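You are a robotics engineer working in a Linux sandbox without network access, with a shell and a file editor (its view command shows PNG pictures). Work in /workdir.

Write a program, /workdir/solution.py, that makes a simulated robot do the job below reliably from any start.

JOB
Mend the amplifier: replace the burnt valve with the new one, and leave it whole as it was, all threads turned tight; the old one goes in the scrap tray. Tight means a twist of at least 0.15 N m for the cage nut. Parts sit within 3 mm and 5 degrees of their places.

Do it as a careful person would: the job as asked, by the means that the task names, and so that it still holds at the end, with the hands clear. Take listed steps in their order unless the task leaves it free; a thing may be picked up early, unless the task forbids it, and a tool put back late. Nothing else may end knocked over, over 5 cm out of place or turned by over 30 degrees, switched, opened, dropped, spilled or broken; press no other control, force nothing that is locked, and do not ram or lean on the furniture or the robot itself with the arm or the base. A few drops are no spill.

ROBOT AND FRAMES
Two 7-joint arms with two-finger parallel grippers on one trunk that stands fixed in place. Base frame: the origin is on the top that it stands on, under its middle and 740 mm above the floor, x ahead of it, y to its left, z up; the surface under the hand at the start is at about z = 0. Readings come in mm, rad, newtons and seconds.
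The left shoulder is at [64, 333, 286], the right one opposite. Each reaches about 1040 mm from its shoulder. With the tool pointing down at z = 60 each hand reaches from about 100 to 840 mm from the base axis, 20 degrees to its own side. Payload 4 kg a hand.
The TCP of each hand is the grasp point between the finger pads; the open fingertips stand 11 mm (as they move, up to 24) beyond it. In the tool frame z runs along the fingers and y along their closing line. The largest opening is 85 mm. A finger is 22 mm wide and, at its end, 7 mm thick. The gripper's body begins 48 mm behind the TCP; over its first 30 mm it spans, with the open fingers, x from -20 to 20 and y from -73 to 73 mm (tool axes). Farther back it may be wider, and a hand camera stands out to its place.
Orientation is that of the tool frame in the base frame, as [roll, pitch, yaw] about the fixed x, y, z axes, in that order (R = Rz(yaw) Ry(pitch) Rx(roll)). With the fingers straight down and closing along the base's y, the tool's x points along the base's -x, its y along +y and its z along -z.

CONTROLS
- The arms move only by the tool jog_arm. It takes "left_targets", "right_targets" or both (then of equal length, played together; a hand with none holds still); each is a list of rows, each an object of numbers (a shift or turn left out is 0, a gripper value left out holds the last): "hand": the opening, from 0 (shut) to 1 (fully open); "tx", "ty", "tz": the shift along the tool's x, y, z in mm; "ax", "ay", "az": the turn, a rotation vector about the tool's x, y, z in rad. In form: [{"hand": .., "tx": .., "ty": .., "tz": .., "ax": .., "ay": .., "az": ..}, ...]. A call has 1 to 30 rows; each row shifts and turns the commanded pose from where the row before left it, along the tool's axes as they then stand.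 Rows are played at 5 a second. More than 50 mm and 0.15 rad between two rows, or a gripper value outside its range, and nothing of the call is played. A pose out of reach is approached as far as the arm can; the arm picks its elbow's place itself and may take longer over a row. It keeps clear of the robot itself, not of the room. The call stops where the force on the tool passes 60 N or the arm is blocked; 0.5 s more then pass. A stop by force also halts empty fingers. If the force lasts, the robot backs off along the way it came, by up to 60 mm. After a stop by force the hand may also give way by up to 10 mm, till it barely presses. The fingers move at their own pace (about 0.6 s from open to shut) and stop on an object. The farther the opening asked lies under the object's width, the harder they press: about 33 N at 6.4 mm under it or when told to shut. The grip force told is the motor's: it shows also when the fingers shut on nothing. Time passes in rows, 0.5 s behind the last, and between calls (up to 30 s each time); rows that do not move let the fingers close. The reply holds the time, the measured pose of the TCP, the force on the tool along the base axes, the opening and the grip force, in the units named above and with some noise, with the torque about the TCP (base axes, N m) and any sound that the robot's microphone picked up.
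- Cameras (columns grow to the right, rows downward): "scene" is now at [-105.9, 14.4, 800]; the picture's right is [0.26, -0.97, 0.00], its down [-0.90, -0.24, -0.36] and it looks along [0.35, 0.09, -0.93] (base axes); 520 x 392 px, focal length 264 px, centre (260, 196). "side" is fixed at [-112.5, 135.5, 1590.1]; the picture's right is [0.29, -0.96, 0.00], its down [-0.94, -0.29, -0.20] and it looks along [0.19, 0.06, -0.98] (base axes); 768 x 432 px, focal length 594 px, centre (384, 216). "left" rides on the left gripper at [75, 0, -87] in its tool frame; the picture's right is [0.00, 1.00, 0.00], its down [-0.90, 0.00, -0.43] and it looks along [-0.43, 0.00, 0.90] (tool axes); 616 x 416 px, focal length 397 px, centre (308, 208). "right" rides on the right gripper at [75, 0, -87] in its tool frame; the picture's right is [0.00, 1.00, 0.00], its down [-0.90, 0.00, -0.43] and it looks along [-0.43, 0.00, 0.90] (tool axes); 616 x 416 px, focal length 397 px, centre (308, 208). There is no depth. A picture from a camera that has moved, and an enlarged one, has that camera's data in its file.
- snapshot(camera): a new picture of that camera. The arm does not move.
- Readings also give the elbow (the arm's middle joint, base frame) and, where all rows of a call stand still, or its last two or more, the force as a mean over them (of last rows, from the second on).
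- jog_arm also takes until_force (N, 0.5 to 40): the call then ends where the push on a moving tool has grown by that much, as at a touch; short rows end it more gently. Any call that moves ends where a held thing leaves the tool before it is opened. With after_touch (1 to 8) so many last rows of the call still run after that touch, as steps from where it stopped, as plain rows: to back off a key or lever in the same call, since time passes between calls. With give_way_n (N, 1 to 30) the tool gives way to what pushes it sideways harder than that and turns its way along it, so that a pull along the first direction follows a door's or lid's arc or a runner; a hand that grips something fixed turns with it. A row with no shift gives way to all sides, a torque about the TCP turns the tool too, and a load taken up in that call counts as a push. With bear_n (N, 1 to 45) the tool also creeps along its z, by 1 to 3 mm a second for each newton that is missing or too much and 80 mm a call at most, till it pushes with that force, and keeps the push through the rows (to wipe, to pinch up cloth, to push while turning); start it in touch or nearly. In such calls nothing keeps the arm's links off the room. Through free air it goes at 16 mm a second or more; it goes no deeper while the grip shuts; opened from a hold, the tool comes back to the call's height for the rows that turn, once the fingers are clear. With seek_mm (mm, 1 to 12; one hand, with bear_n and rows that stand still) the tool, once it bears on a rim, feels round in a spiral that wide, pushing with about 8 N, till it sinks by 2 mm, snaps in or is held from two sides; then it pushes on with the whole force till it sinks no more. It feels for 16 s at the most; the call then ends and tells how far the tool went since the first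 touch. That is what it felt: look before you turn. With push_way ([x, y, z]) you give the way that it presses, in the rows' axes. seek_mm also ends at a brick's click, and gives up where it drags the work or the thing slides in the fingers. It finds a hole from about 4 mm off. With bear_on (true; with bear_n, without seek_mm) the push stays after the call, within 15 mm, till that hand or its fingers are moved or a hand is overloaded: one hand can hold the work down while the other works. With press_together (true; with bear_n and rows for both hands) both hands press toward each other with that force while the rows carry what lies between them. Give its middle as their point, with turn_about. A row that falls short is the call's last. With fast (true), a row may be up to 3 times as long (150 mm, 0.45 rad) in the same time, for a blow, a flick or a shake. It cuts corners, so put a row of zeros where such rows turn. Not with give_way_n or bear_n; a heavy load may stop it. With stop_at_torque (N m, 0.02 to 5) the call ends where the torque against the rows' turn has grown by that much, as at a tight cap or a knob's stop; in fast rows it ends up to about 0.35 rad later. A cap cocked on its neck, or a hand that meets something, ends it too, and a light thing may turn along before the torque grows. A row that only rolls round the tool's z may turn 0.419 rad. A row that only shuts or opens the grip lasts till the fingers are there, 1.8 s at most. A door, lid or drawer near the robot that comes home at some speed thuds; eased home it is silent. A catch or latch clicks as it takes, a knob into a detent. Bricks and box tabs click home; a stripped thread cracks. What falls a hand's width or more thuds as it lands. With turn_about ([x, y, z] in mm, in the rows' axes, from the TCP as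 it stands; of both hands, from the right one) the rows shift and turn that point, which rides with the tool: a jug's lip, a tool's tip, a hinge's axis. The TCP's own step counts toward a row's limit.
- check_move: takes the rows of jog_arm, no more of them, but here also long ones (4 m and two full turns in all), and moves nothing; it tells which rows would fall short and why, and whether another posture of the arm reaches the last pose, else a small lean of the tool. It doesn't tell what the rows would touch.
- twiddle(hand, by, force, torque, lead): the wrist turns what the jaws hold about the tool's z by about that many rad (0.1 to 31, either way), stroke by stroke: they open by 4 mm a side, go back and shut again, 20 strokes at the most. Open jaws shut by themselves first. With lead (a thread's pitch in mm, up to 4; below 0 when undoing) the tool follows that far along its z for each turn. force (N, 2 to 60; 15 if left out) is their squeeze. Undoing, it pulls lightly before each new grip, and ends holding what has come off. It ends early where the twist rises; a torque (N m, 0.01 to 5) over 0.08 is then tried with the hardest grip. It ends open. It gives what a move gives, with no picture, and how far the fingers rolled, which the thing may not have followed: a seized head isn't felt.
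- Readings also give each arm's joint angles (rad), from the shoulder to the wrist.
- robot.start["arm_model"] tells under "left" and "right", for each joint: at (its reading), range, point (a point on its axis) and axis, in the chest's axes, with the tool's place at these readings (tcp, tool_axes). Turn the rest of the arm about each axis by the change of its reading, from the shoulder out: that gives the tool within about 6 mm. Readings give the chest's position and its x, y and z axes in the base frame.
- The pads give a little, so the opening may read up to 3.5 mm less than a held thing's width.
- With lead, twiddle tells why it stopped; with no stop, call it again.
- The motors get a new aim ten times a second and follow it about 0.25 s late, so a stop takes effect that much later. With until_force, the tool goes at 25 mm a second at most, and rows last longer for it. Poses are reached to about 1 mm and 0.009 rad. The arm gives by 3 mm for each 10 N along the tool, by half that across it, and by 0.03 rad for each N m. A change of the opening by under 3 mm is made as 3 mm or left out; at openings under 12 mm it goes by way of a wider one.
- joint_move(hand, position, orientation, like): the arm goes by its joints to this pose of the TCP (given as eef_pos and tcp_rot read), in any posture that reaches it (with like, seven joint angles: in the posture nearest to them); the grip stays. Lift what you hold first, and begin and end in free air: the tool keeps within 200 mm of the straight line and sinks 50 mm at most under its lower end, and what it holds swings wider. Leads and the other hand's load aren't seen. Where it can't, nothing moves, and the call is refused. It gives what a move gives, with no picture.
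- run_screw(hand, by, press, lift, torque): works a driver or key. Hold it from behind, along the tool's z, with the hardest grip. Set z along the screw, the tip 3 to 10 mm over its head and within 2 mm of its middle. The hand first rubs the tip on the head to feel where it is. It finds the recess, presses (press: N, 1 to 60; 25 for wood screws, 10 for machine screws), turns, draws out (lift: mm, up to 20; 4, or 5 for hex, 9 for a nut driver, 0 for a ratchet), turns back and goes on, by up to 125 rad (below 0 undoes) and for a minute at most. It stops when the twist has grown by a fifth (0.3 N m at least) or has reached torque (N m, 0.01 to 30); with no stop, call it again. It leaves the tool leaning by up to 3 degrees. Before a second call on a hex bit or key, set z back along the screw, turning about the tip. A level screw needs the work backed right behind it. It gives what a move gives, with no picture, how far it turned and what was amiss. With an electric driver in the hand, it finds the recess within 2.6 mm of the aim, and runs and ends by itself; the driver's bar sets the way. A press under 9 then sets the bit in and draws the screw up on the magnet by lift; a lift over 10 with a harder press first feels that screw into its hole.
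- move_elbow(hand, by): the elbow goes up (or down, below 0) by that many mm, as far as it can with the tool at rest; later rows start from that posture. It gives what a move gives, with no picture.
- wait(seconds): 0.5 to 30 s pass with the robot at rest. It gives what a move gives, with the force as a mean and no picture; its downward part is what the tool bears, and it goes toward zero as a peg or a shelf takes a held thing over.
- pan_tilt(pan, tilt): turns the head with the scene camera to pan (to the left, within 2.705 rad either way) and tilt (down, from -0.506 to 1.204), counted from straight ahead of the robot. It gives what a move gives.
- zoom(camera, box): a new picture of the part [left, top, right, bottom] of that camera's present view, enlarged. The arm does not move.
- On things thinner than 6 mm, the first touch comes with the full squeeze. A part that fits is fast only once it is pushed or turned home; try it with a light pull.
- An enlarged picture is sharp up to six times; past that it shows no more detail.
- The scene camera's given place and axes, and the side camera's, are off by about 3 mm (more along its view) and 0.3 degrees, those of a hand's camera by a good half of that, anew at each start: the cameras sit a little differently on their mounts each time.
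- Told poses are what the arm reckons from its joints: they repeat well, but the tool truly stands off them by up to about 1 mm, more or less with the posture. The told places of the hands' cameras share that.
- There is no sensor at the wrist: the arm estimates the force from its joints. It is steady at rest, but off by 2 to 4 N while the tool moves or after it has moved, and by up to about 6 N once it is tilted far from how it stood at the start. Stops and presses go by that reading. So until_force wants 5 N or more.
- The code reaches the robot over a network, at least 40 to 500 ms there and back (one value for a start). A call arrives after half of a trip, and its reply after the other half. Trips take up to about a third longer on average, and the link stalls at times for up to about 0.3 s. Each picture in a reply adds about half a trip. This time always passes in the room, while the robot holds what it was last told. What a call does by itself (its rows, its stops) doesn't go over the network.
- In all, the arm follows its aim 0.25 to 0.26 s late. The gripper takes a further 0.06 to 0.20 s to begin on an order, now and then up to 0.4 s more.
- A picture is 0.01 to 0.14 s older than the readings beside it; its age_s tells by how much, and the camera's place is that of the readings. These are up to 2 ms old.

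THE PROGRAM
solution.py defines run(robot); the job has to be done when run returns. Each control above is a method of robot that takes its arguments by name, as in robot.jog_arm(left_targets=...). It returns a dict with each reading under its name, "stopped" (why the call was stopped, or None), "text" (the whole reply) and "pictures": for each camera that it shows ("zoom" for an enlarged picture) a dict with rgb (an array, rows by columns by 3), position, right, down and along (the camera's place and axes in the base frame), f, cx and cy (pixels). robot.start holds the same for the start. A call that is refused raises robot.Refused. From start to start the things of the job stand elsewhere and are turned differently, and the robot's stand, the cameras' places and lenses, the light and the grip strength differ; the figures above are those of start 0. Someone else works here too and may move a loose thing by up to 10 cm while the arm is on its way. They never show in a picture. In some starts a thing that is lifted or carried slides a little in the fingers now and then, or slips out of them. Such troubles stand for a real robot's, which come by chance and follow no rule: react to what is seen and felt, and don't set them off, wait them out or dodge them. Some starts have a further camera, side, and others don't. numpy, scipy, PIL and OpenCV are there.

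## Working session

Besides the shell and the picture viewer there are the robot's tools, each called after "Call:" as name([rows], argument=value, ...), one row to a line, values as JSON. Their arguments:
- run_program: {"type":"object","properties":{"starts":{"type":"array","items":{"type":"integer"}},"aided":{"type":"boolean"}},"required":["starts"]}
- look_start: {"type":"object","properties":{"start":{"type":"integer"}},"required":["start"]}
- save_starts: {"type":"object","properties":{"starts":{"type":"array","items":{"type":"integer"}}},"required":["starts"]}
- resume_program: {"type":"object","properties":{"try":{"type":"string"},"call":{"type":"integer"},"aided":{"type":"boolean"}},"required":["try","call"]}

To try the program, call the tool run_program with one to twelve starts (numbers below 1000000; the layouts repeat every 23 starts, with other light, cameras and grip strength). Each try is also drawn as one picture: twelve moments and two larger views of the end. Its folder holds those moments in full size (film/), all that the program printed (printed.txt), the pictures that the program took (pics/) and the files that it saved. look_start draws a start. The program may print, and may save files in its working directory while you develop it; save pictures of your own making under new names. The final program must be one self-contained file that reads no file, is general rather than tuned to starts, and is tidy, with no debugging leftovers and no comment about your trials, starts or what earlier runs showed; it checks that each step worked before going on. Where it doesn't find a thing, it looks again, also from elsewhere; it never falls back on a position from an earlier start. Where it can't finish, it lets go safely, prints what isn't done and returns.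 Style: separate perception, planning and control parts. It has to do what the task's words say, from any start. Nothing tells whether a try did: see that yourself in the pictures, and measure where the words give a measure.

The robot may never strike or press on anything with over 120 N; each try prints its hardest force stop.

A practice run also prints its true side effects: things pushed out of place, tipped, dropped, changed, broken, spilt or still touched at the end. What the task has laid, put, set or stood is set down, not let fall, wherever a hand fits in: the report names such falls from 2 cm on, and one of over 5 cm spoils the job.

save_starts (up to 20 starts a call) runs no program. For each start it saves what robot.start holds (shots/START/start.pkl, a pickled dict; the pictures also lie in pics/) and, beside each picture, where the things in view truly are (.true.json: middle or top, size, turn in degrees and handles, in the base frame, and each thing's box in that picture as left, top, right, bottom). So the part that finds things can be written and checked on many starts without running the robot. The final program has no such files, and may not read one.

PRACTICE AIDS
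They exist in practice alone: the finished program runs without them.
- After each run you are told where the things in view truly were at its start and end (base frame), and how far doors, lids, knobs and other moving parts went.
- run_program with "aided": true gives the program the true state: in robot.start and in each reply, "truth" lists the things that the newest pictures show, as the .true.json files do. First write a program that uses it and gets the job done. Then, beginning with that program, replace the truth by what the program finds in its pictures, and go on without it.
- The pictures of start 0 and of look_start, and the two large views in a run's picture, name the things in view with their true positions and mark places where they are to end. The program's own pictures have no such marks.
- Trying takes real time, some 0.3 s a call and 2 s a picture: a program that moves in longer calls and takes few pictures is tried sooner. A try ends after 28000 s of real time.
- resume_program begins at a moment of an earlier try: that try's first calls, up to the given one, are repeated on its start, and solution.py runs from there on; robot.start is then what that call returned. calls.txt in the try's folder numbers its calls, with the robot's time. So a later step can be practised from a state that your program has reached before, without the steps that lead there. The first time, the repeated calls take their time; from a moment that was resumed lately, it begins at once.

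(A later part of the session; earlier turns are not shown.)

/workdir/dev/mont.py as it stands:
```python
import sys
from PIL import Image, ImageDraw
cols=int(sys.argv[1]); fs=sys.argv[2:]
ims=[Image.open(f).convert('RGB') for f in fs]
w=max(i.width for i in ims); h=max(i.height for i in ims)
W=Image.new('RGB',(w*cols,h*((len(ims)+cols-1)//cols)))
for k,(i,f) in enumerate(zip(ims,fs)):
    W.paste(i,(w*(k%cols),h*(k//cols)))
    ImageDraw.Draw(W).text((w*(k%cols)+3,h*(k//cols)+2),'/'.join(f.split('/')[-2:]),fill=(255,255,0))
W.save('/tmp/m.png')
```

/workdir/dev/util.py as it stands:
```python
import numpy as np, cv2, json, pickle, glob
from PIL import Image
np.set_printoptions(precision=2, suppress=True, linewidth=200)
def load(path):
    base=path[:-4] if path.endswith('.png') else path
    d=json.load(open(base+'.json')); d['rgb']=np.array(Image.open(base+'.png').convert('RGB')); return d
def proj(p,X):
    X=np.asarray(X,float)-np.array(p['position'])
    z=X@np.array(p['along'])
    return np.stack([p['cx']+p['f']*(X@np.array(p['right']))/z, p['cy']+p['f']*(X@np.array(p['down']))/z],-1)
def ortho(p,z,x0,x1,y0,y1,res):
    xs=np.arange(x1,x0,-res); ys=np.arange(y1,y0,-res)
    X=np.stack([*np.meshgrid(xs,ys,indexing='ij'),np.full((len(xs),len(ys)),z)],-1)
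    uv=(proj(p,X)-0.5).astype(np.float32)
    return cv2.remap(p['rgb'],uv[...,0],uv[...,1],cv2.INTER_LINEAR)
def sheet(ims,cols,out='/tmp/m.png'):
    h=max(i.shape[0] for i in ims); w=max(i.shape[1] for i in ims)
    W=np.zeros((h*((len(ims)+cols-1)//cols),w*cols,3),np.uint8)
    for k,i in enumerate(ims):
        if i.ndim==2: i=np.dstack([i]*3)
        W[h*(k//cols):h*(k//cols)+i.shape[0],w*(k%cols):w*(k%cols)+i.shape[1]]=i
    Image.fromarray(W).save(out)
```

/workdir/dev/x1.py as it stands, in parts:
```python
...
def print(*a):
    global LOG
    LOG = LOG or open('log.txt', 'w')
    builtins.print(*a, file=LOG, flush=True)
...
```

View /tmp/m.png

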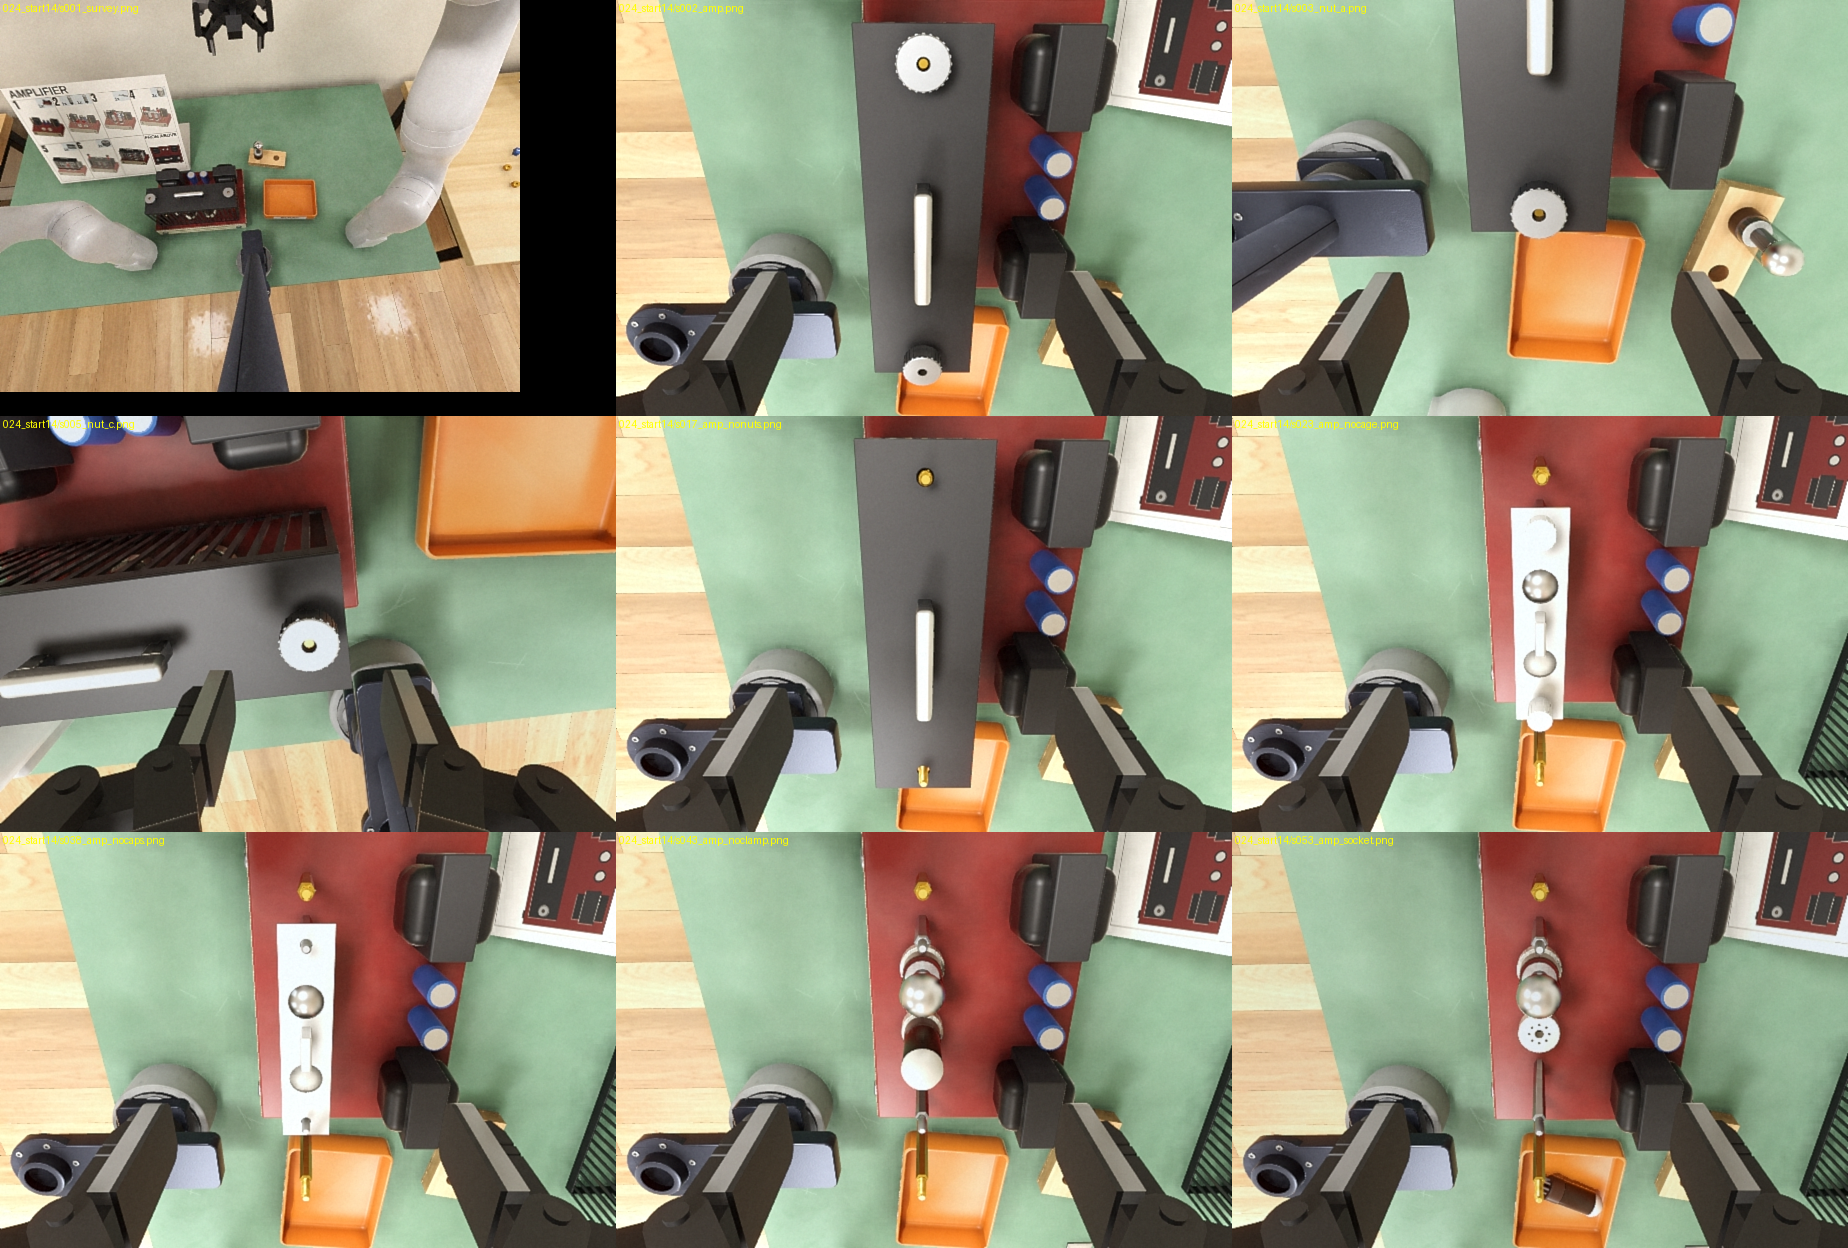

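```bash
cd /workdir; ls runs/024_start14 | grep -E '^s(0[7-9]|1).*png' | tr '\n' ' '; d=runs/024_start14; python3 dev/mont.py 3 $d/s055*.png $d/s056*.png $d/s057*.png $d/s063*.png $d/s064*.png $d/s065*.png $d/s070*.png $d/s071*.png $d/s072*.png $d/*valvecage_find.png $d/*valvecage_near.png $(ls $d/*cagenut_find.png | head -1)
```

```text
s070_clampcap_find.png s071_clampcap_near.png s072_clampcap_grip.png s073_clampcap_lifted.png s074_clampcap_carried.png s075_clampcap_seated.png s076_clampcap_pressed.png s077_cap_in.png s078_clampcap_find.png s079_clampcap_near.png s080_clampcap_grip.png s081_clampcap_lifted.png s082_clampcap_carried.png s083_clampcap_seated.png s084_clampcap_pressed.png s085_cap_in.png s086_amp_caps.png s087_valvecage_find.png s088_valvecage_near.png s089_valvecage_grip.png s090_valvecage_lifted.png s091_valvecage_carried.png s092_valvecage_seated.png s093_amp_cage.png s094_cagenut_find.png s095_cagenut_near.png s096_cagenut_grip.png s097_cagenut_lifted.png s098_cagenut_carried.png s099_cagenut_seated.png s100_nut_turned.png s101_nut_tight.png s102_cagenut_find.png s103_cagenut_near.png s104_cagenut_grip.png s105_cagenut_lifted.png s106_cagenut_carried.png s107_cagenut_seated.png s108_nut_turned.png s109_nut_tight.png s110_amp_end.png s111_end.png 
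```

View /tmp/m.png

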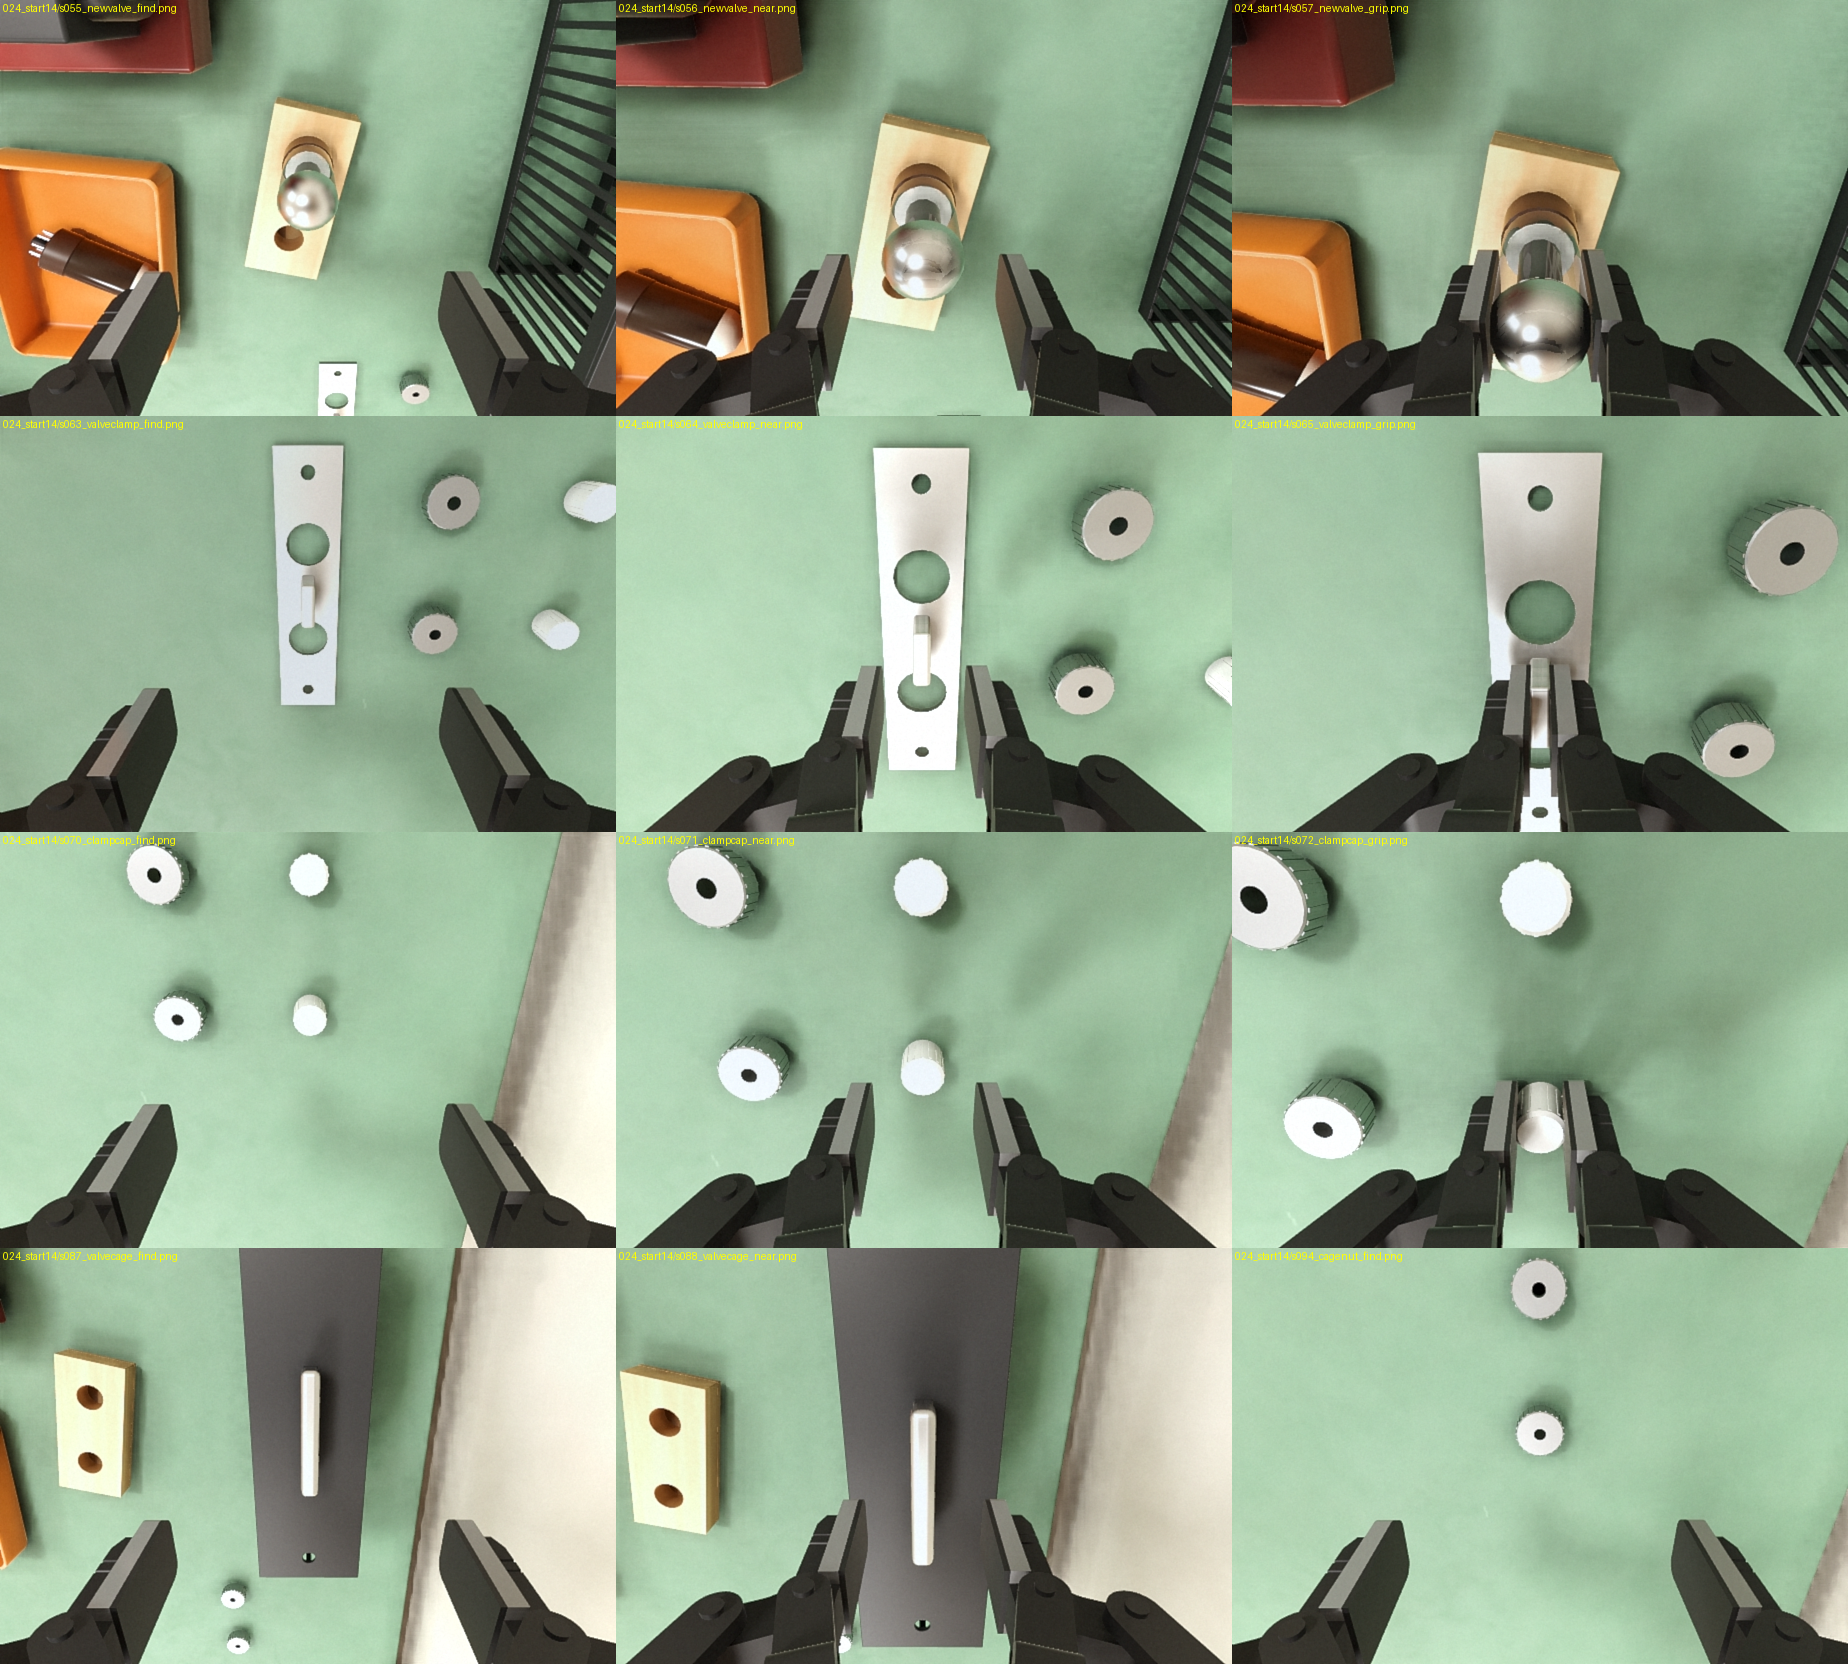

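```bash
cd /workdir/dev; cat > crops.py <<'E'
import sys,glob
from util import *
def crop(f,name,half=22,size=230,dz=0):
    p=load(f); c=[t for t in p['truth'] if t['name']==name]
    t=min(c,key=lambda t:np.linalg.norm(np.array(t['centre'])-p['tcp'])); X=np.array(t['centre'])+[0,0,dz]
    u=proj(p,X); s=p['f']/((X-p['position'])@np.array(p['along']))*half
    k=size/(2*s); M=np.array([[k,0,size/2-k*(u[0]-.5)],[0,k,size/2-k*(u[1]-.5)]])
    return cv2.warpAffine(p['rgb'],M,(size,size),flags=cv2.INTER_CUBIC)
if __name__=='__main__':
    ims=[]
    for st in (14,3,7,21):
        d=f'../runs/024_start{st}/'
        for tag in ('nut_a','nut_b','nut_c','nut_d','cagenut_carried','cagenut_near','cagenut_grip','nut_tight'):
            g=sorted(glob.glob(d+f's*_{tag}.png'))
            ims.append(crop(g[-1],'cage nut',dz=4) if g else np.zeros((230,230,3),np.uint8))
    sheet(ims,8)
E
python3 crops.py
```

```text
(no output)
```

View /tmp/m.png

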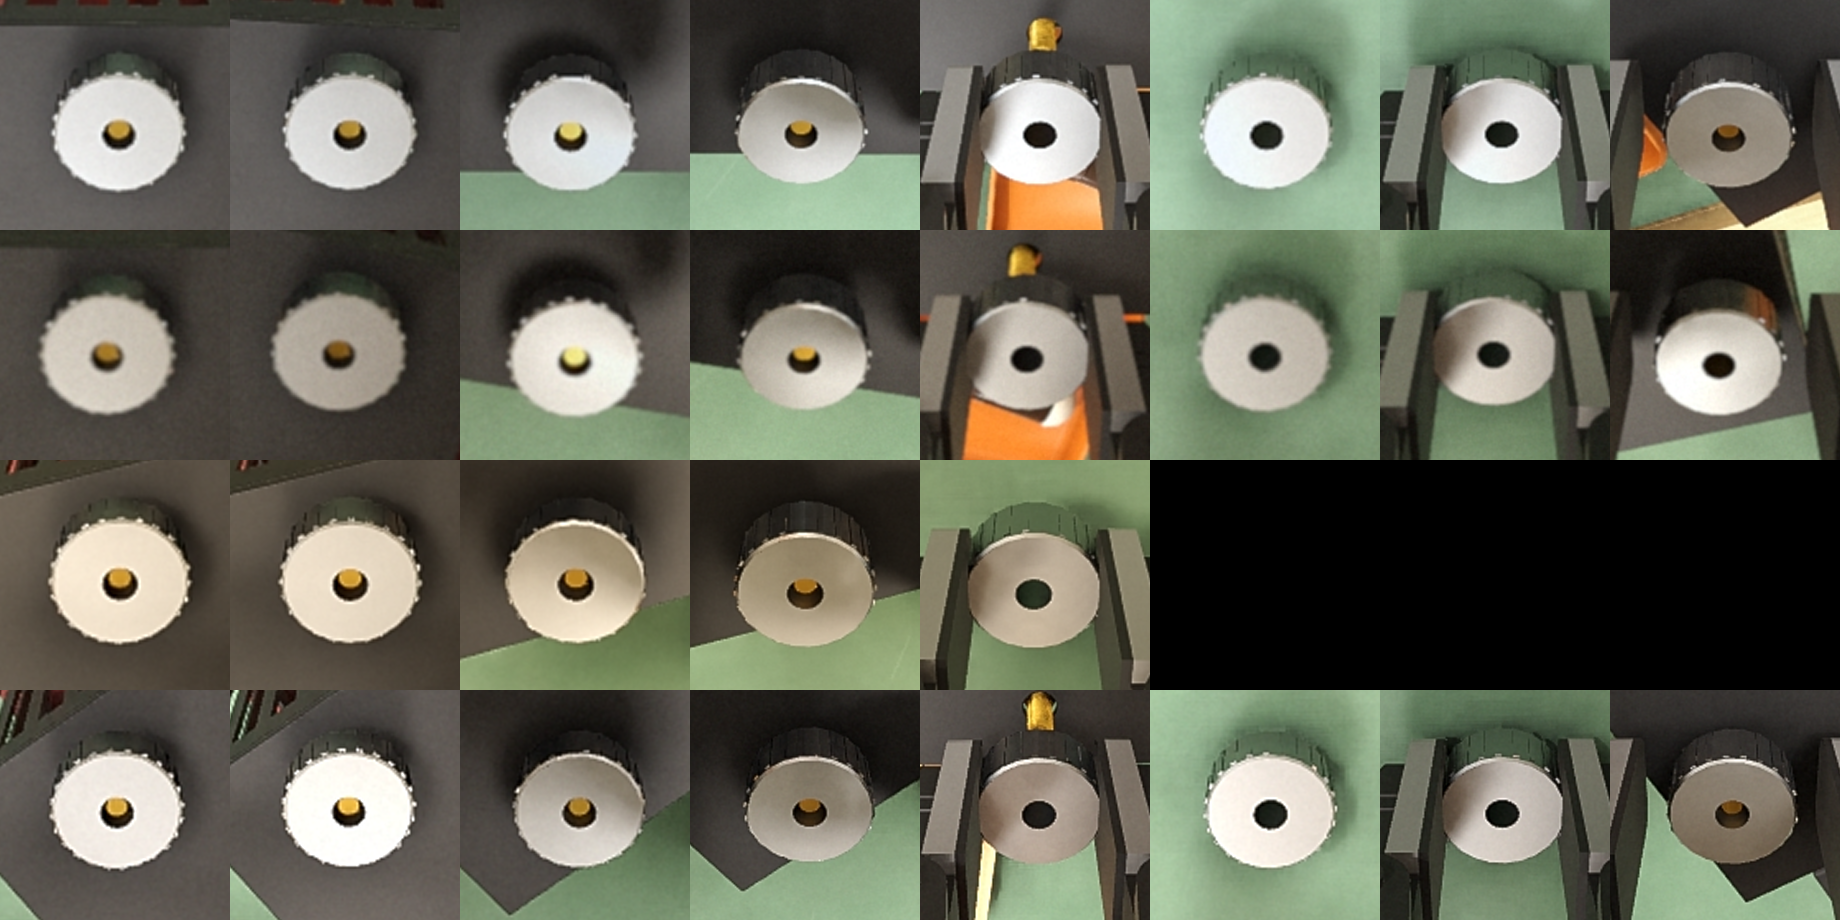

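```bash
mkdir -p /workdir/dev/src; cd /workdir/dev; cat > core.py <<'E'
from collections import namedtuple
from functools import cached_property
import cv2
import numpy as np
from scipy import ndimage
from scipy.optimize import least_squares
from scipy.spatial.transform import Rotation

def heading(degrees):
    angle = np.radians(degrees)
    return np.stack([np.cos(angle), np.sin(angle)], -1)

def bearing(vector):
    return float(np.degrees(np.arctan2(vector[1], vector[0])))

def about_z(degrees):
    c, s = heading(degrees)
    return np.array([[c, -s, 0], [s, c, 0], [0, 0, 1]])

Fit = namedtuple("Fit", "pose support")

class View:
    def __init__(self, picture, mount=np.zeros(6)):
        self.picture = picture
        axes = np.array([picture[key] for key in ("right", "down", "along")], float)
        self.eye = np.asarray(picture["position"], float) + mount[:3] @ axes
        self.axes = Rotation.from_rotvec(mount[3:]).as_matrix() @ axes
        self.focal = picture["f"]
        self.centre = np.array([picture["cx"], picture["cy"]]) - 0.5
        self.size = np.array(picture["rgb"].shape[1::-1])

    @cached_property
    def image(self):
        return cv2.GaussianBlur(self.picture["rgb"].astype(np.float32), (0, 0), 0.7)

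    @cached_property
    def edge_field(self):
        smooth = cv2.GaussianBlur(self.image, (0, 0), 1.0)
        slope = (cv2.Sobel(smooth, cv2.CV_32F, 1, 0) + 1j * cv2.Sobel(smooth, cv2.CV_32F, 0, 1)) / 8
        field = (slope ** 2).sum(-1) / ((np.abs(slope) ** 2).sum(-1) + 6.0 ** 2)
        return np.pad(field, 1)

    def project(self, points):
        local = (points - self.eye) @ self.axes.T
        return self.centre + self.focal * local[..., :2] / np.maximum(local[..., 2:], 1.0)

    def cast(self, pixels, z):
        rays = (np.asarray(pixels) - self.centre) / self.focal @ self.axes[:2] + self.axes[2]
        return self.eye + rays * (z - self.eye[2]) / rays[..., 2:]

    def shows(self, pixels, margin=0):
        return ((pixels >= margin) & (pixels <= self.size - 1 - margin)).all(-1)

    def sample(self, pixels):
        grid = np.float32(pixels).reshape(-1, pixels.shape[-2], 2)
        return cv2.remap(self.image, grid, None, cv2.INTER_LINEAR).reshape(*pixels.shape[:-1], 3)

def ring(radius, z, x=0.0, y=0.0, arc=(0, 360), count=36):
    way = heading(np.linspace(*arc, count, endpoint=False) + (arc[1] - arc[0]) / count / 2)
    return np.column_stack([[x, y] + radius * way, np.full(count, z), -way[:, 1], way[:, 0], np.zeros(count)])

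def line(start, end, count=12):
    start, end = np.array(start, float), np.array(end, float)
    share = (np.arange(count)[:, None] + 0.5) / count
    return np.hstack([start + share * (end - start), np.tile((end - start) / np.linalg.norm(end - start), (count, 1))])

def oblong(length, width, z, x=0.0, y=0.0, counts=(16, 10)):
    corners = [(x + a * length / 2, y + b * width / 2, z) for a, b in ((-1, -1), (1, -1), (1, 1), (-1, 1))]
    return np.vstack([line(corners[i], corners[(i + 1) % 4], counts[i % 2]) for i in range(4)])

def outline(view, shape, pose):
    return np.vstack(shape((view.eye - pose[:3]) @ about_z(pose[3])))

def trace(view, edges, pose, shifts=np.zeros(3)):
    turn = about_z(pose[3]).T
    points = edges[:, :3] @ turn + pose[:3] + shifts
    pixels = view.project(points)
    along = view.project(points + edges[:, 3:] @ turn) - pixels
    along /= np.linalg.norm(along, axis=-1, keepdims=True) + 1e-9
    return pixels, along[..., ::-1] * [1, -1]

def search(view, shape, guess, radius, step, turns=(0,)):
    ticks = np.arange(-radius, radius + step / 2, step)
    shifts = np.stack([*np.meshgrid(ticks, ticks), np.zeros((len(ticks),) * 2)], -1).reshape(-1, 1, 3)
    best = None
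    for turn in turns:
        pose = np.asarray(guess, float) + [0, 0, 0, turn]
        pixels, normals = trace(view, outline(view, shape, pose), pose, shifts)
        cell = np.clip(np.rint(pixels) + 1, 0, view.size + 1).astype(int)
        facing = (normals[..., 0] - 1j * normals[..., 1]) ** 2
        score = (view.edge_field[cell[..., 1], cell[..., 0]] * facing).real.mean(1)
        if best is None or score.max() > best.support:
            best = Fit(pose + [*shifts[score.argmax(), 0], 0], score.max())
    return best

def edge_offsets(view, pixels, normals, reach):
    ticks = np.arange(-reach - 1, reach + 1.1, 0.5)
    across = pixels[:, None] + ticks[:, None] * normals[:, None]
    beside = normals[:, None, ::-1] * [1, -1]
    profile = sum(view.sample(across + k * beside) for k in (-1, 0, 1)) / 3
    slope = np.linalg.norm(profile[:, 2:] - profile[:, :-2], axis=-1)
    before, middle, after = slope[:, :-2], slope[:, 1:-1], slope[:, 2:]
    merit = np.sqrt(middle) * np.exp(-(ticks[2:-2] / reach) ** 2) * ((middle >= before) & (middle > after) & (middle > 6))
    pick = np.arange(len(pixels)), merit.argmax(1)
    bend = np.minimum(before[pick] - 2 * middle[pick] + after[pick], -1e-6)
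    offsets = ticks[2:-2][pick[1]] + 0.25 * (before[pick] - after[pick]) / bend
    return np.where((merit[pick] > 0) & view.shows(pixels, 2), offsets, np.nan)

def refine(view, shape, start, spread, prior=None):
    pose = np.array(start, float)
    prior = pose.copy() if prior is None else np.asarray(prior, float)
    stiffness = 1 / np.maximum(spread, 1e-3) ** 2
    for reach in (4, 3, 2, 2):
        edges = outline(view, shape, pose)
        pixels, normals = trace(view, edges, pose)
        offsets = edge_offsets(view, pixels, normals, reach)
        seen = np.isfinite(offsets)
        slopes = np.stack([((trace(view, edges, pose + 0.1 * unit)[0] - pixels) * normals).sum(1) / 0.1 for unit in np.eye(4)], 1)[seen]
        change = np.zeros(4)
        for _ in range(5):
            weights = 1 / (1 + ((offsets[seen] - slopes @ change) / (reach / 3)) ** 2)
            change = np.linalg.solve((slopes.T * weights) @ slopes + np.diag(stiffness),
                                     (slopes.T * weights) @ offsets[seen] + stiffness * (prior - pose))
        pose += change
    return Fit(pose, np.sum(np.abs(offsets[seen] - slopes @ change) < 1.0) / len(offsets))
E
cat > t1.py <<'E'
from util import *
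from core import *
import sys
def near(p,name,X):
    c=[t for t in p['truth'] if t['name']==name]
    return min(c,key=lambda t:np.linalg.norm(np.array(t['centre'])[:2]-X[:2]))
def radial(v,pose,r,z,reach=3,arc=(0,360),n=36):
    e=ring(r,z,arc=arc,count=n); px,nm=trace(v,e,pose); o=edge_offsets(v,px,nm,reach)
    px2,_=trace(v,ring(r+1,z,arc=arc,count=n),pose); s=((px2-px)*nm).sum(1)
    return r+o/s
nut=lambda eye:[ring(11.6,0,count=48),ring(3.05,0,count=24)]
if __name__=='__main__':
  for d in sorted(glob.glob('../runs/02[24]_start*')):
    for f in sorted(glob.glob(d+'/s*_nut_[abcd].png'))[:4]:
        p=load(f); v=View(p); t=near(p,'cage nut',np.array(p['tcp']))
        g=search(v,nut,[*p['tcp'][:2],191,0],8,0.7); r=refine(v,nut,g.pose,[5,5,0,0])
        r2=refine(v,nut,g.pose,[5,5,5,0])
        print(f[8:],round(g.support,2),r.pose[:2]-p['tcp'][:2],round(r.support,2),r2.pose[2].round(1),np.nanmedian(radial(v,r.pose,11.6,0)).round(2),np.nanmedian(radial(v,r.pose,3,0)).round(2))
E
python3 t1.py
```

```text
022_start1/s003_nut_a.png 0.7 [-1.25 -1.83] 0.58 205.2 12.28 3.23
022_start1/s004_nut_b.png 0.77 [ 0.46 -1.54] 0.47 203.8 12.56 3.25
022_start1/s005_nut_c.png 0.77 [-0.51 -0.15] 0.29 200.4 12.46 3.2
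022_start1/s006_nut_d.png 0.77 [-1.55  0.06] 0.33 197.5 12.19 3.3
022_start11/s003_nut_a.png 0.91 [-0.55  1.48] 0.57 200.8 12.23 3.18
022_start11/s004_nut_b.png 0.86 [-0.47  0.18] 0.64 200.3 12.12 3.2
022_start11/s005_nut_c.png 0.93 [1.6  0.44] 0.57 196.4 12.13 3.21
022_start11/s006_nut_d.png 0.84 [1.04 1.35] 0.57 194.8 12.01 3.2
022_start3/s003_nut_a.png 0.89 [-2.23 -1.78] 0.57 200.8 12.43 2.91
022_start3/s004_nut_b.png 0.87 [-0.66 -1.35] 0.68 200.1 12.04 3.0
022_start3/s005_nut_c.png 0.9 [-1.56  2.04] 0.58 195.4 12.07 3.04
022_start3/s006_nut_d.png 0.92 [-1.42  1.36] 0.85 193.0 11.87 2.96
022_start6/s003_nut_a.png 0.76 [-0.46 -2.19] 0.57 203.5 12.51 3.2
022_start6/s004_nut_b.png 0.75 [ 0.94 -1.93] 0.69 202.8 12.46 3.24
022_start6/s005_nut_c.png 0.86 [-1.84  0.3 ] 0.44 198.9 12.39 3.23
022_start6/s006_nut_d.png 0.87 [-2.01  0.55] 0.43 196.0 12.1 3.22
024_start11/s003_nut_a.png 0.9 [0.53 1.66] 0.54 201.2 12.33 3.14
024_start11/s004_nut_b.png 0.84 [-0.42  0.08] 0.57 200.8 12.24 3.22
024_start11/s005_nut_c.png 0.92 [ 1.88 -0.12] 0.54 196.8 12.16 3.19
024_start11/s006_nut_d.png 0.85 [0.87 0.5 ] 0.53 194.8 12.0 3.21
024_start14/s003_nut_a.png 0.92 [ 0.48 -3.53] 0.54 199.6 12.33 3.05
024_start14/s004_nut_b.png 0.9 [ 3.09 -0.99] 0.74 199.4 12.02 3.11
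024_start14/s005_nut_c.png 0.87 [-1.87 -0.03] 0.65 196.2 12.04 3.05
024_start14/s006_nut_d.png 0.92 [-1.46 -0.81] 0.83 192.3 11.74 3.04
024_start16/s003_nut_a.png 0.68 [2.76 0.02] 0.68 202.3 12.45 3.27
024_start16/s004_nut_b.png 0.8 [2.67 2.11] 0.49 201.7 12.27 3.24
024_start16/s005_nut_c.png 0.91 [ 0.13 -0.33] 0.54 197.1 12.08 3.19
024_start16/s006_nut_d.png 0.83 [-0.34 -0.43] 0.44 194.8 12.05 3.21
024_start21/s003_nut_a.png 0.93 [ 1.28 -0.65] 0.61 198.6 12.24 3.12
024_start21/s004_nut_b.png 0.91 [ 0.94 -0.07] 0.83 197.9 11.95 3.18
024_start21/s005_nut_c.png 0.93 [ 0.96 -1.65] 0.83 194.3 11.88 3.12
024_start21/s006_nut_d.png 0.96 [ 0.87 -1.48] 0.94 191.1 11.63 3.11
024_start3/s003_nut_a.png 0.9 [-2.76 -2.07] 0.56 200.6 12.37 2.99
024_start3/s004_nut_b.png 0.9 [-0.29 -0.37] 0.68 200.4 12.07 2.99
024_start3/s005_nut_c.png 0.92 [-1.69  1.32] 0.57 195.9 12.08 3.05
024_start3/s006_nut_d.png 0.92 [-2.06  1.36] 0.89 192.7 11.84 2.97
024_start4/s003_nut_a.png 0.72 [ 1.63 -0.4 ] 0.44 205.3 12.59 3.24
024_start4/s004_nut_b.png 0.66 [0.77 0.19] 0.5 204.8 12.81 3.22
024_start4/s005_nut_c.png 0.78 [ 0.27 -1.83] 0.33 201.2 12.49 3.22
024_start4/s006_nut_d.png 0.65 [ 0.06 -0.48] 0.21 198.0 12.42 3.26
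024_start5/s003_nut_a.png 0.82 [-1.01  1.92] 0.54 203.0 12.47 3.16
024_start5/s004_nut_b.png 0.75 [-1.05 -0.52] 0.57 202.1 12.48 3.23
024_start5/s005_nut_c.png 0.8 [0.75 1.47] 0.42 199.1 12.25 3.06
024_start5/s006_nut_d.png 0.84 [1.8 0.9] 0.44 195.8 12.25 3.24
024_start7/s003_nut_a.png 0.67 [ 0.84 -0.58] 0.33 205.8 12.3 3.23
024_start7/s004_nut_b.png 0.64 [0.27 0.13] 0.42 205.8 12.76 3.3
024_start7/s005_nut_c.png 0.78 [-0.32 -0.39] 0.33 202.5 12.26 3.02
024_start7/s006_nut_d.png 0.55 [-2.12  0.88] 0.28 199.3 11.94 2.86
```

```bash
cd /workdir/dev; cat > t2.py <<'E'
from t1 import *
def calibrate(obs, spots):
    """obs: (picture, index, pixel)"""
    n=len(spots)
    def res(q):
        out=[(View(p,q[:6]).project(np.r_[q[7+2*i:9+2*i],191+q[6]])-px)/0.4 for p,i,px in obs]
        return np.r_[np.ravel(out),q[:3]/[1.7,1.7,2.5],q[3:6]/0.003,q[6]/0.5]
    s=least_squares(res,np.r_[np.zeros(7),np.ravel(spots)],x_scale=np.r_[1,1,1,.003,.003,.003,np.ones(1+2*n)])
    return s.x,s.fun[:2*len(obs)].reshape(-1,2)*0.4
shapes={'both':lambda eye:[ring(12.05,0,count=36),ring(3.15,0,count=36)],'hole':lambda eye:[ring(3.15,0,count=36)],'rim':lambda eye:[ring(12.05,0,count=36)]}
def cal_dir(d,key='both',tags='abcd'):
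    obs=[];spots=[]
    fs=sorted(glob.glob(d+'/s*_nut_[abcd].png'))
    for k,f in enumerate(fs):
        p=load(f); v=View(p)
        g=search(v,shapes['both'],[*p['tcp'][:2],191,0],8,0.7); r=refine(v,shapes[key],g.pose,[5,5,0,0])
        if f[-5] in tags: obs.append((p,k//4,v.project(r.pose[:3])))
        if k%4==0: spots.append(r.pose[:2])
    return calibrate(obs,spots)
if __name__=='__main__':
  cal={}
  for d in sorted(glob.glob('../runs/02[24]_start*')):
    for key in shapes:
        q,res=cal_dir(d,key)
        print(d[8:],key,q[:3],np.degrees(q[3:6]),q[6].round(1),q[7:],'len',np.hypot(*(q[7:9]-q[9:11])).round(2),'rms',res.std().round(2))
        if key=='both': cal[d[8:]]=q.tolist()
    if d.endswith('t14'): print(res.T)
  json.dump(cal,open('cal.json','w'))
E
python3 t2.py
```

```text
022_start1 both [ 0.84 -0.89  2.93] [ 0.02 -0.03 -0.  ] 0.1 [192.01  73.65 202.59 265.46] len 192.1 rms 0.28
022_start1 hole [ 0.88 -0.83  2.91] [ 0.01 -0.02  0.01] 0.1 [191.95  73.66 202.57 265.5 ] len 192.14 rms 0.27
022_start1 rim [ 1.12 -0.76  4.24] [0.05 0.04 0.03] 0.2 [192.18  73.36 202.06 265.64] len 192.53 rms 0.74
022_start11 both [0.77 0.8  2.98] [0.09 0.17 0.09] 0.1 [143.18  42.41 149.01 234.33] len 192.01 rms 0.28
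022_start11 hole [0.74 0.79 2.82] [0.08 0.16 0.09] 0.1 [143.19  42.41 149.01 234.32] len 192.0 rms 0.27
022_start11 rim [0.96 0.96 3.74] [0.1  0.28 0.14] 0.1 [143.05  42.43 148.97 234.3 ] len 191.96 rms 0.43
022_start3 both [ 0.93 -0.88 -3.28] [-0.08  0.02  0.02] -0.1 [172.8   62.76 176.22 254.39] len 191.66 rms 0.27
022_start3 hole [ 0.98 -0.87 -2.56] [-0.08  0.03  0.04] -0.1 [172.86  62.72 176.25 254.39] len 191.69 rms 0.31
022_start3 rim [ 0.75 -0.75 -3.75] [-0.08 -0.05 -0.01] -0.1 [172.53  62.79 176.17 254.41] len 191.65 rms 0.34
022_start6 both [ 0.45 -1.35 -0.  ] [-0.05 -0.07 -0.02] 0.0 [231.33  28.66 159.45 206.63] len 191.94 rms 0.28
022_start6 hole [ 0.44 -1.3   0.07] [-0.05 -0.07 -0.03] 0.0 [231.29  28.66 159.44 206.62] len 191.91 rms 0.27
022_start6 rim [ 0.79 -0.99  2.16] [-0.02  0.09  0.07] 0.1 [231.16  28.65 159.29 206.31] len 191.65 rms 0.59
024_start11 both [1.01 0.72 1.  ] [0.04 0.32 0.17] 0.0 [143.12  42.58 148.86 234.22] len 191.73 rms 0.47
024_start11 hole [0.99 0.72 0.86] [0.04 0.31 0.16] 0.0 [143.12  42.59 148.86 234.24] len 191.73 rms 0.47
024_start11 rim [0.9  0.87 0.32] [0.03 0.3  0.16] -0.0 [142.82  42.72 148.86 234.16] len 191.53 rms 0.52
024_start14 both [-0.11 -2.1  -3.33] [-0.13 -0.05 -0.03] -0.0 [153.71  47.22 156.8  239.11] len 191.92 rms 0.16
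024_start14 hole [-0.12 -2.14 -2.96] [-0.13 -0.06 -0.03] -0.0 [153.73  47.21 156.82 239.13] len 191.94 rms 0.2
024_start14 rim [-0.16 -1.97 -3.55] [-0.12 -0.07 -0.03] -0.1 [153.59  47.16 156.86 239.07] len 191.93 rms 0.24
[[-0.43  0.14  0.11 -0.18  0.41 -0.19  0.21 -0.02]
 [ 0.27  0.27 -0.21  0.05 -0.08 -0.15 -0.43  0.18]]
024_start16 both [-1.04 -1.15  0.07] [-0.02  0.01 -0.01] 0.1 [141.09 -15.28 116.02 175.19] len 192.12 rms 0.39
024_start16 hole [-1.   -1.12  0.  ] [-0.02  0.02 -0.  ] 0.1 [141.08 -15.3  115.99 175.18] len 192.12 rms 0.37
024_start16 rim [-1.21 -0.99  1.14] [ 0.02 -0.05 -0.04] 0.1 [140.92 -15.12 115.86 175.1 ] len 191.86 rms 0.64
024_start21 both [-0.9   0.1  -2.71] [-0.04 -0.08 -0.05] -0.1 [180.83  15.02 122.88 198.1 ] len 192.03 rms 0.23
024_start21 hole [-0.91  0.03 -2.57] [-0.04 -0.08 -0.05] -0.1 [180.84  15.02 122.91 198.13] len 192.06 rms 0.21
024_start21 rim [-0.62  0.19 -3.23] [-0.03  0.01 -0.01] -0.1 [180.74  14.92 122.92 198.02] len 192.02 rms 0.42
024_start3 both [ 0.83 -0.87 -3.8 ] [-0.1  -0.01  0.01] -0.1 [172.82  62.75 176.29 254.53] len 191.82 rms 0.27
024_start3 hole [ 0.77 -0.85 -3.06] [-0.1  -0.03  0.  ] -0.1 [172.88  62.71 176.32 254.5 ] len 191.82 rms 0.31
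024_start3 rim [ 0.79 -0.75 -4.25] [-0.09 -0.01  0.  ] -0.1 [172.56  62.75 176.21 254.57] len 191.85 rms 0.38
024_start4 both [0.01 0.03 3.4 ] [0.04 0.24 0.11] 0.1 [200.78  43.02 186.72 234.35] len 191.85 rms 0.38
024_start4 hole [0.04 0.07 3.59] [0.04 0.25 0.12] 0.1 [200.73  43.02 186.71 234.36] len 191.85 rms 0.4
024_start4 rim [-1.23  0.23  2.54] [ 0.05 -0.18 -0.11] 0.1 [200.24  43.35 186.89 234.87] len 191.99 rms 0.74
024_start5 both [1.13 0.79 1.67] [ 0.04 -0.1  -0.03] 0.0 [187.16  64.53 226.11 252.67] len 192.12 rms 0.33
024_start5 hole [1.19 0.84 1.58] [ 0.03 -0.08 -0.02] 0.0 [187.13  64.51 226.09 252.69] len 192.17 rms 0.36
024_start5 rim [1.07 1.01 1.63] [ 0.06 -0.15 -0.06] 0.1 [186.78  64.7  225.74 252.92] len 192.21 rms 0.73
024_start7 both [-0.44 -0.38  4.76] [0.05 0.01 0.  ] 0.2 [134.78 -20.95 141.3  170.96] len 192.02 rms 0.3
024_start7 hole [-0.29 -0.34  5.36] [0.06 0.05 0.02] 0.2 [134.75 -21.   141.39 170.94] len 192.06 rms 0.2
024_start7 rim [-0.83 -0.45  2.72] [ 0.07 -0.03 -0.03] 0.1 [134.75 -20.45 141.29 171.26] len 191.83 rms 1.14
```

```bash
cd /workdir/dev; cat > geo.py <<'E'
from util import *
from core import *
CAL=json.load(open('cal.json'))
def views(tag,runs='02[24]'):
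    for f in sorted(glob.glob(f'../runs/{runs}_start*/s*_{tag}.png')):
        q=np.array(CAL[f.split('/')[2]]); p=load(f); v=View(p,q[:6]); v.name=f[8:-4]; v.p=p
        a,b=q[7:9],q[9:11]; v.amp=np.r_[(a+b)/2,0,bearing(b-a)]; v.tcp=np.array(p['tcp']); v.yaw=bearing(np.array(p['R'])[:,0])
        yield v
def truth(v,name,X=None):
    X=v.tcp if X is None else X
    c=[t for t in v.p['truth'] if t['name']==name and 'centre' in t]
    return min(c,key=lambda t:np.linalg.norm(np.array(t['centre'])[:2]-X[:2])) if c else None
def draw(v,shape,pose,half=None,size=300,centre=None):
    px,_=trace(v,outline(v,shape,pose),pose)
    if half is None: k=size/v.size[0]; M=np.array([[k,0,0],[0,k,0]]); sz=(size,int(v.size[1]*k))
    else:
        u=(px.max(0)+px.min(0))/2 if centre is None else centre; k=size/2/half; M=np.array([[k,0,size/2-k*u[0]],[0,k,size/2-k*u[1]]]); sz=(size,size)
    im=cv2.warpAffine(v.picture['rgb'],M,sz,flags=cv2.INTER_CUBIC)
    for a in px@M[:,:2].T+M[:,2]: cv2.circle(im,tuple(int(x) for x in np.rint(a*8)),8,(255,0,255),-1,cv2.LINE_AA,3)
    return im
def fit_params(make,x0,data,reaches=(6,4,3,2,2),prior=3.,free=None):
    """data: [(view,pose)]; free: spread for per-view pose refinement"""
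    x=np.array(x0,float); data=[[v,np.array(p,float),np.array(p,float)] for v,p in data]
    for reach in reaches:
        A=[];B=[];tot=0
        for d in data:
            v=d[0]
            if free is not None: d[1]=refine(v,make(*x),d[1],free,d[2]).pose
            pose=d[1]
            px,nm=trace(v,outline(v,make(*x),pose),pose); o=edge_offsets(v,px,nm,reach); ok=np.isfinite(o); tot+=len(o)
            J=np.stack([((trace(v,outline(v,make(*(x+.05*u)),pose),pose)[0]-px)*nm).sum(1)/.05 for u in np.eye(len(x))],1)
            A.append(J[ok]);B.append(o[ok])
        A=np.vstack(A);B=np.concatenate(B); dx=np.zeros(len(x))
        for _ in range(8):
            w=1/(1+((B-A@dx)/(reach/3))**2); dx=np.linalg.solve((A.T*w)@A+np.eye(len(x))/prior**2,(A.T*w)@B)
        x+=dx
    return x,(np.abs(B-A@dx)<1).sum()/tot,[d[1] for d in data]
E
cat > t3.py <<'E'
from geo import *
# amp-local: x along studs, y toward the front
def body(L,front,back,cu,cv,cz,cr,tu0,tu1,tv0,tv1,tz):
    return lambda eye:[line((-L,front,55),(L,front,55),20),line((-L,-back,55),(L,-back,55),20),line((-L,-back,55),(-L,front,55),20),line((L,-back,55),(L,front,55),20),
       ring(cr,cz,cu,-cv,count=16),ring(cr,cz,-cu,-cv,count=16),*[oblong(tu1-tu0,tv1-tv0,tz,s*(tu0+tu1)/2,-(tv0+tv1)/2) for s in (1,-1)]]
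x0=[130,49,135,15,105,105,10,42,114,72,112,125]
vs=list(views('amp_noclamp'))
sheet([draw(v,body(*x0),v.amp,size=900) for v in vs[4:6]]+[draw(v,body(*x0),v.amp,size=900) for v in list(views('nut_[ac]','024'))[4:6]],2)
E
python3 t3.py
```

```text
(no output)
```

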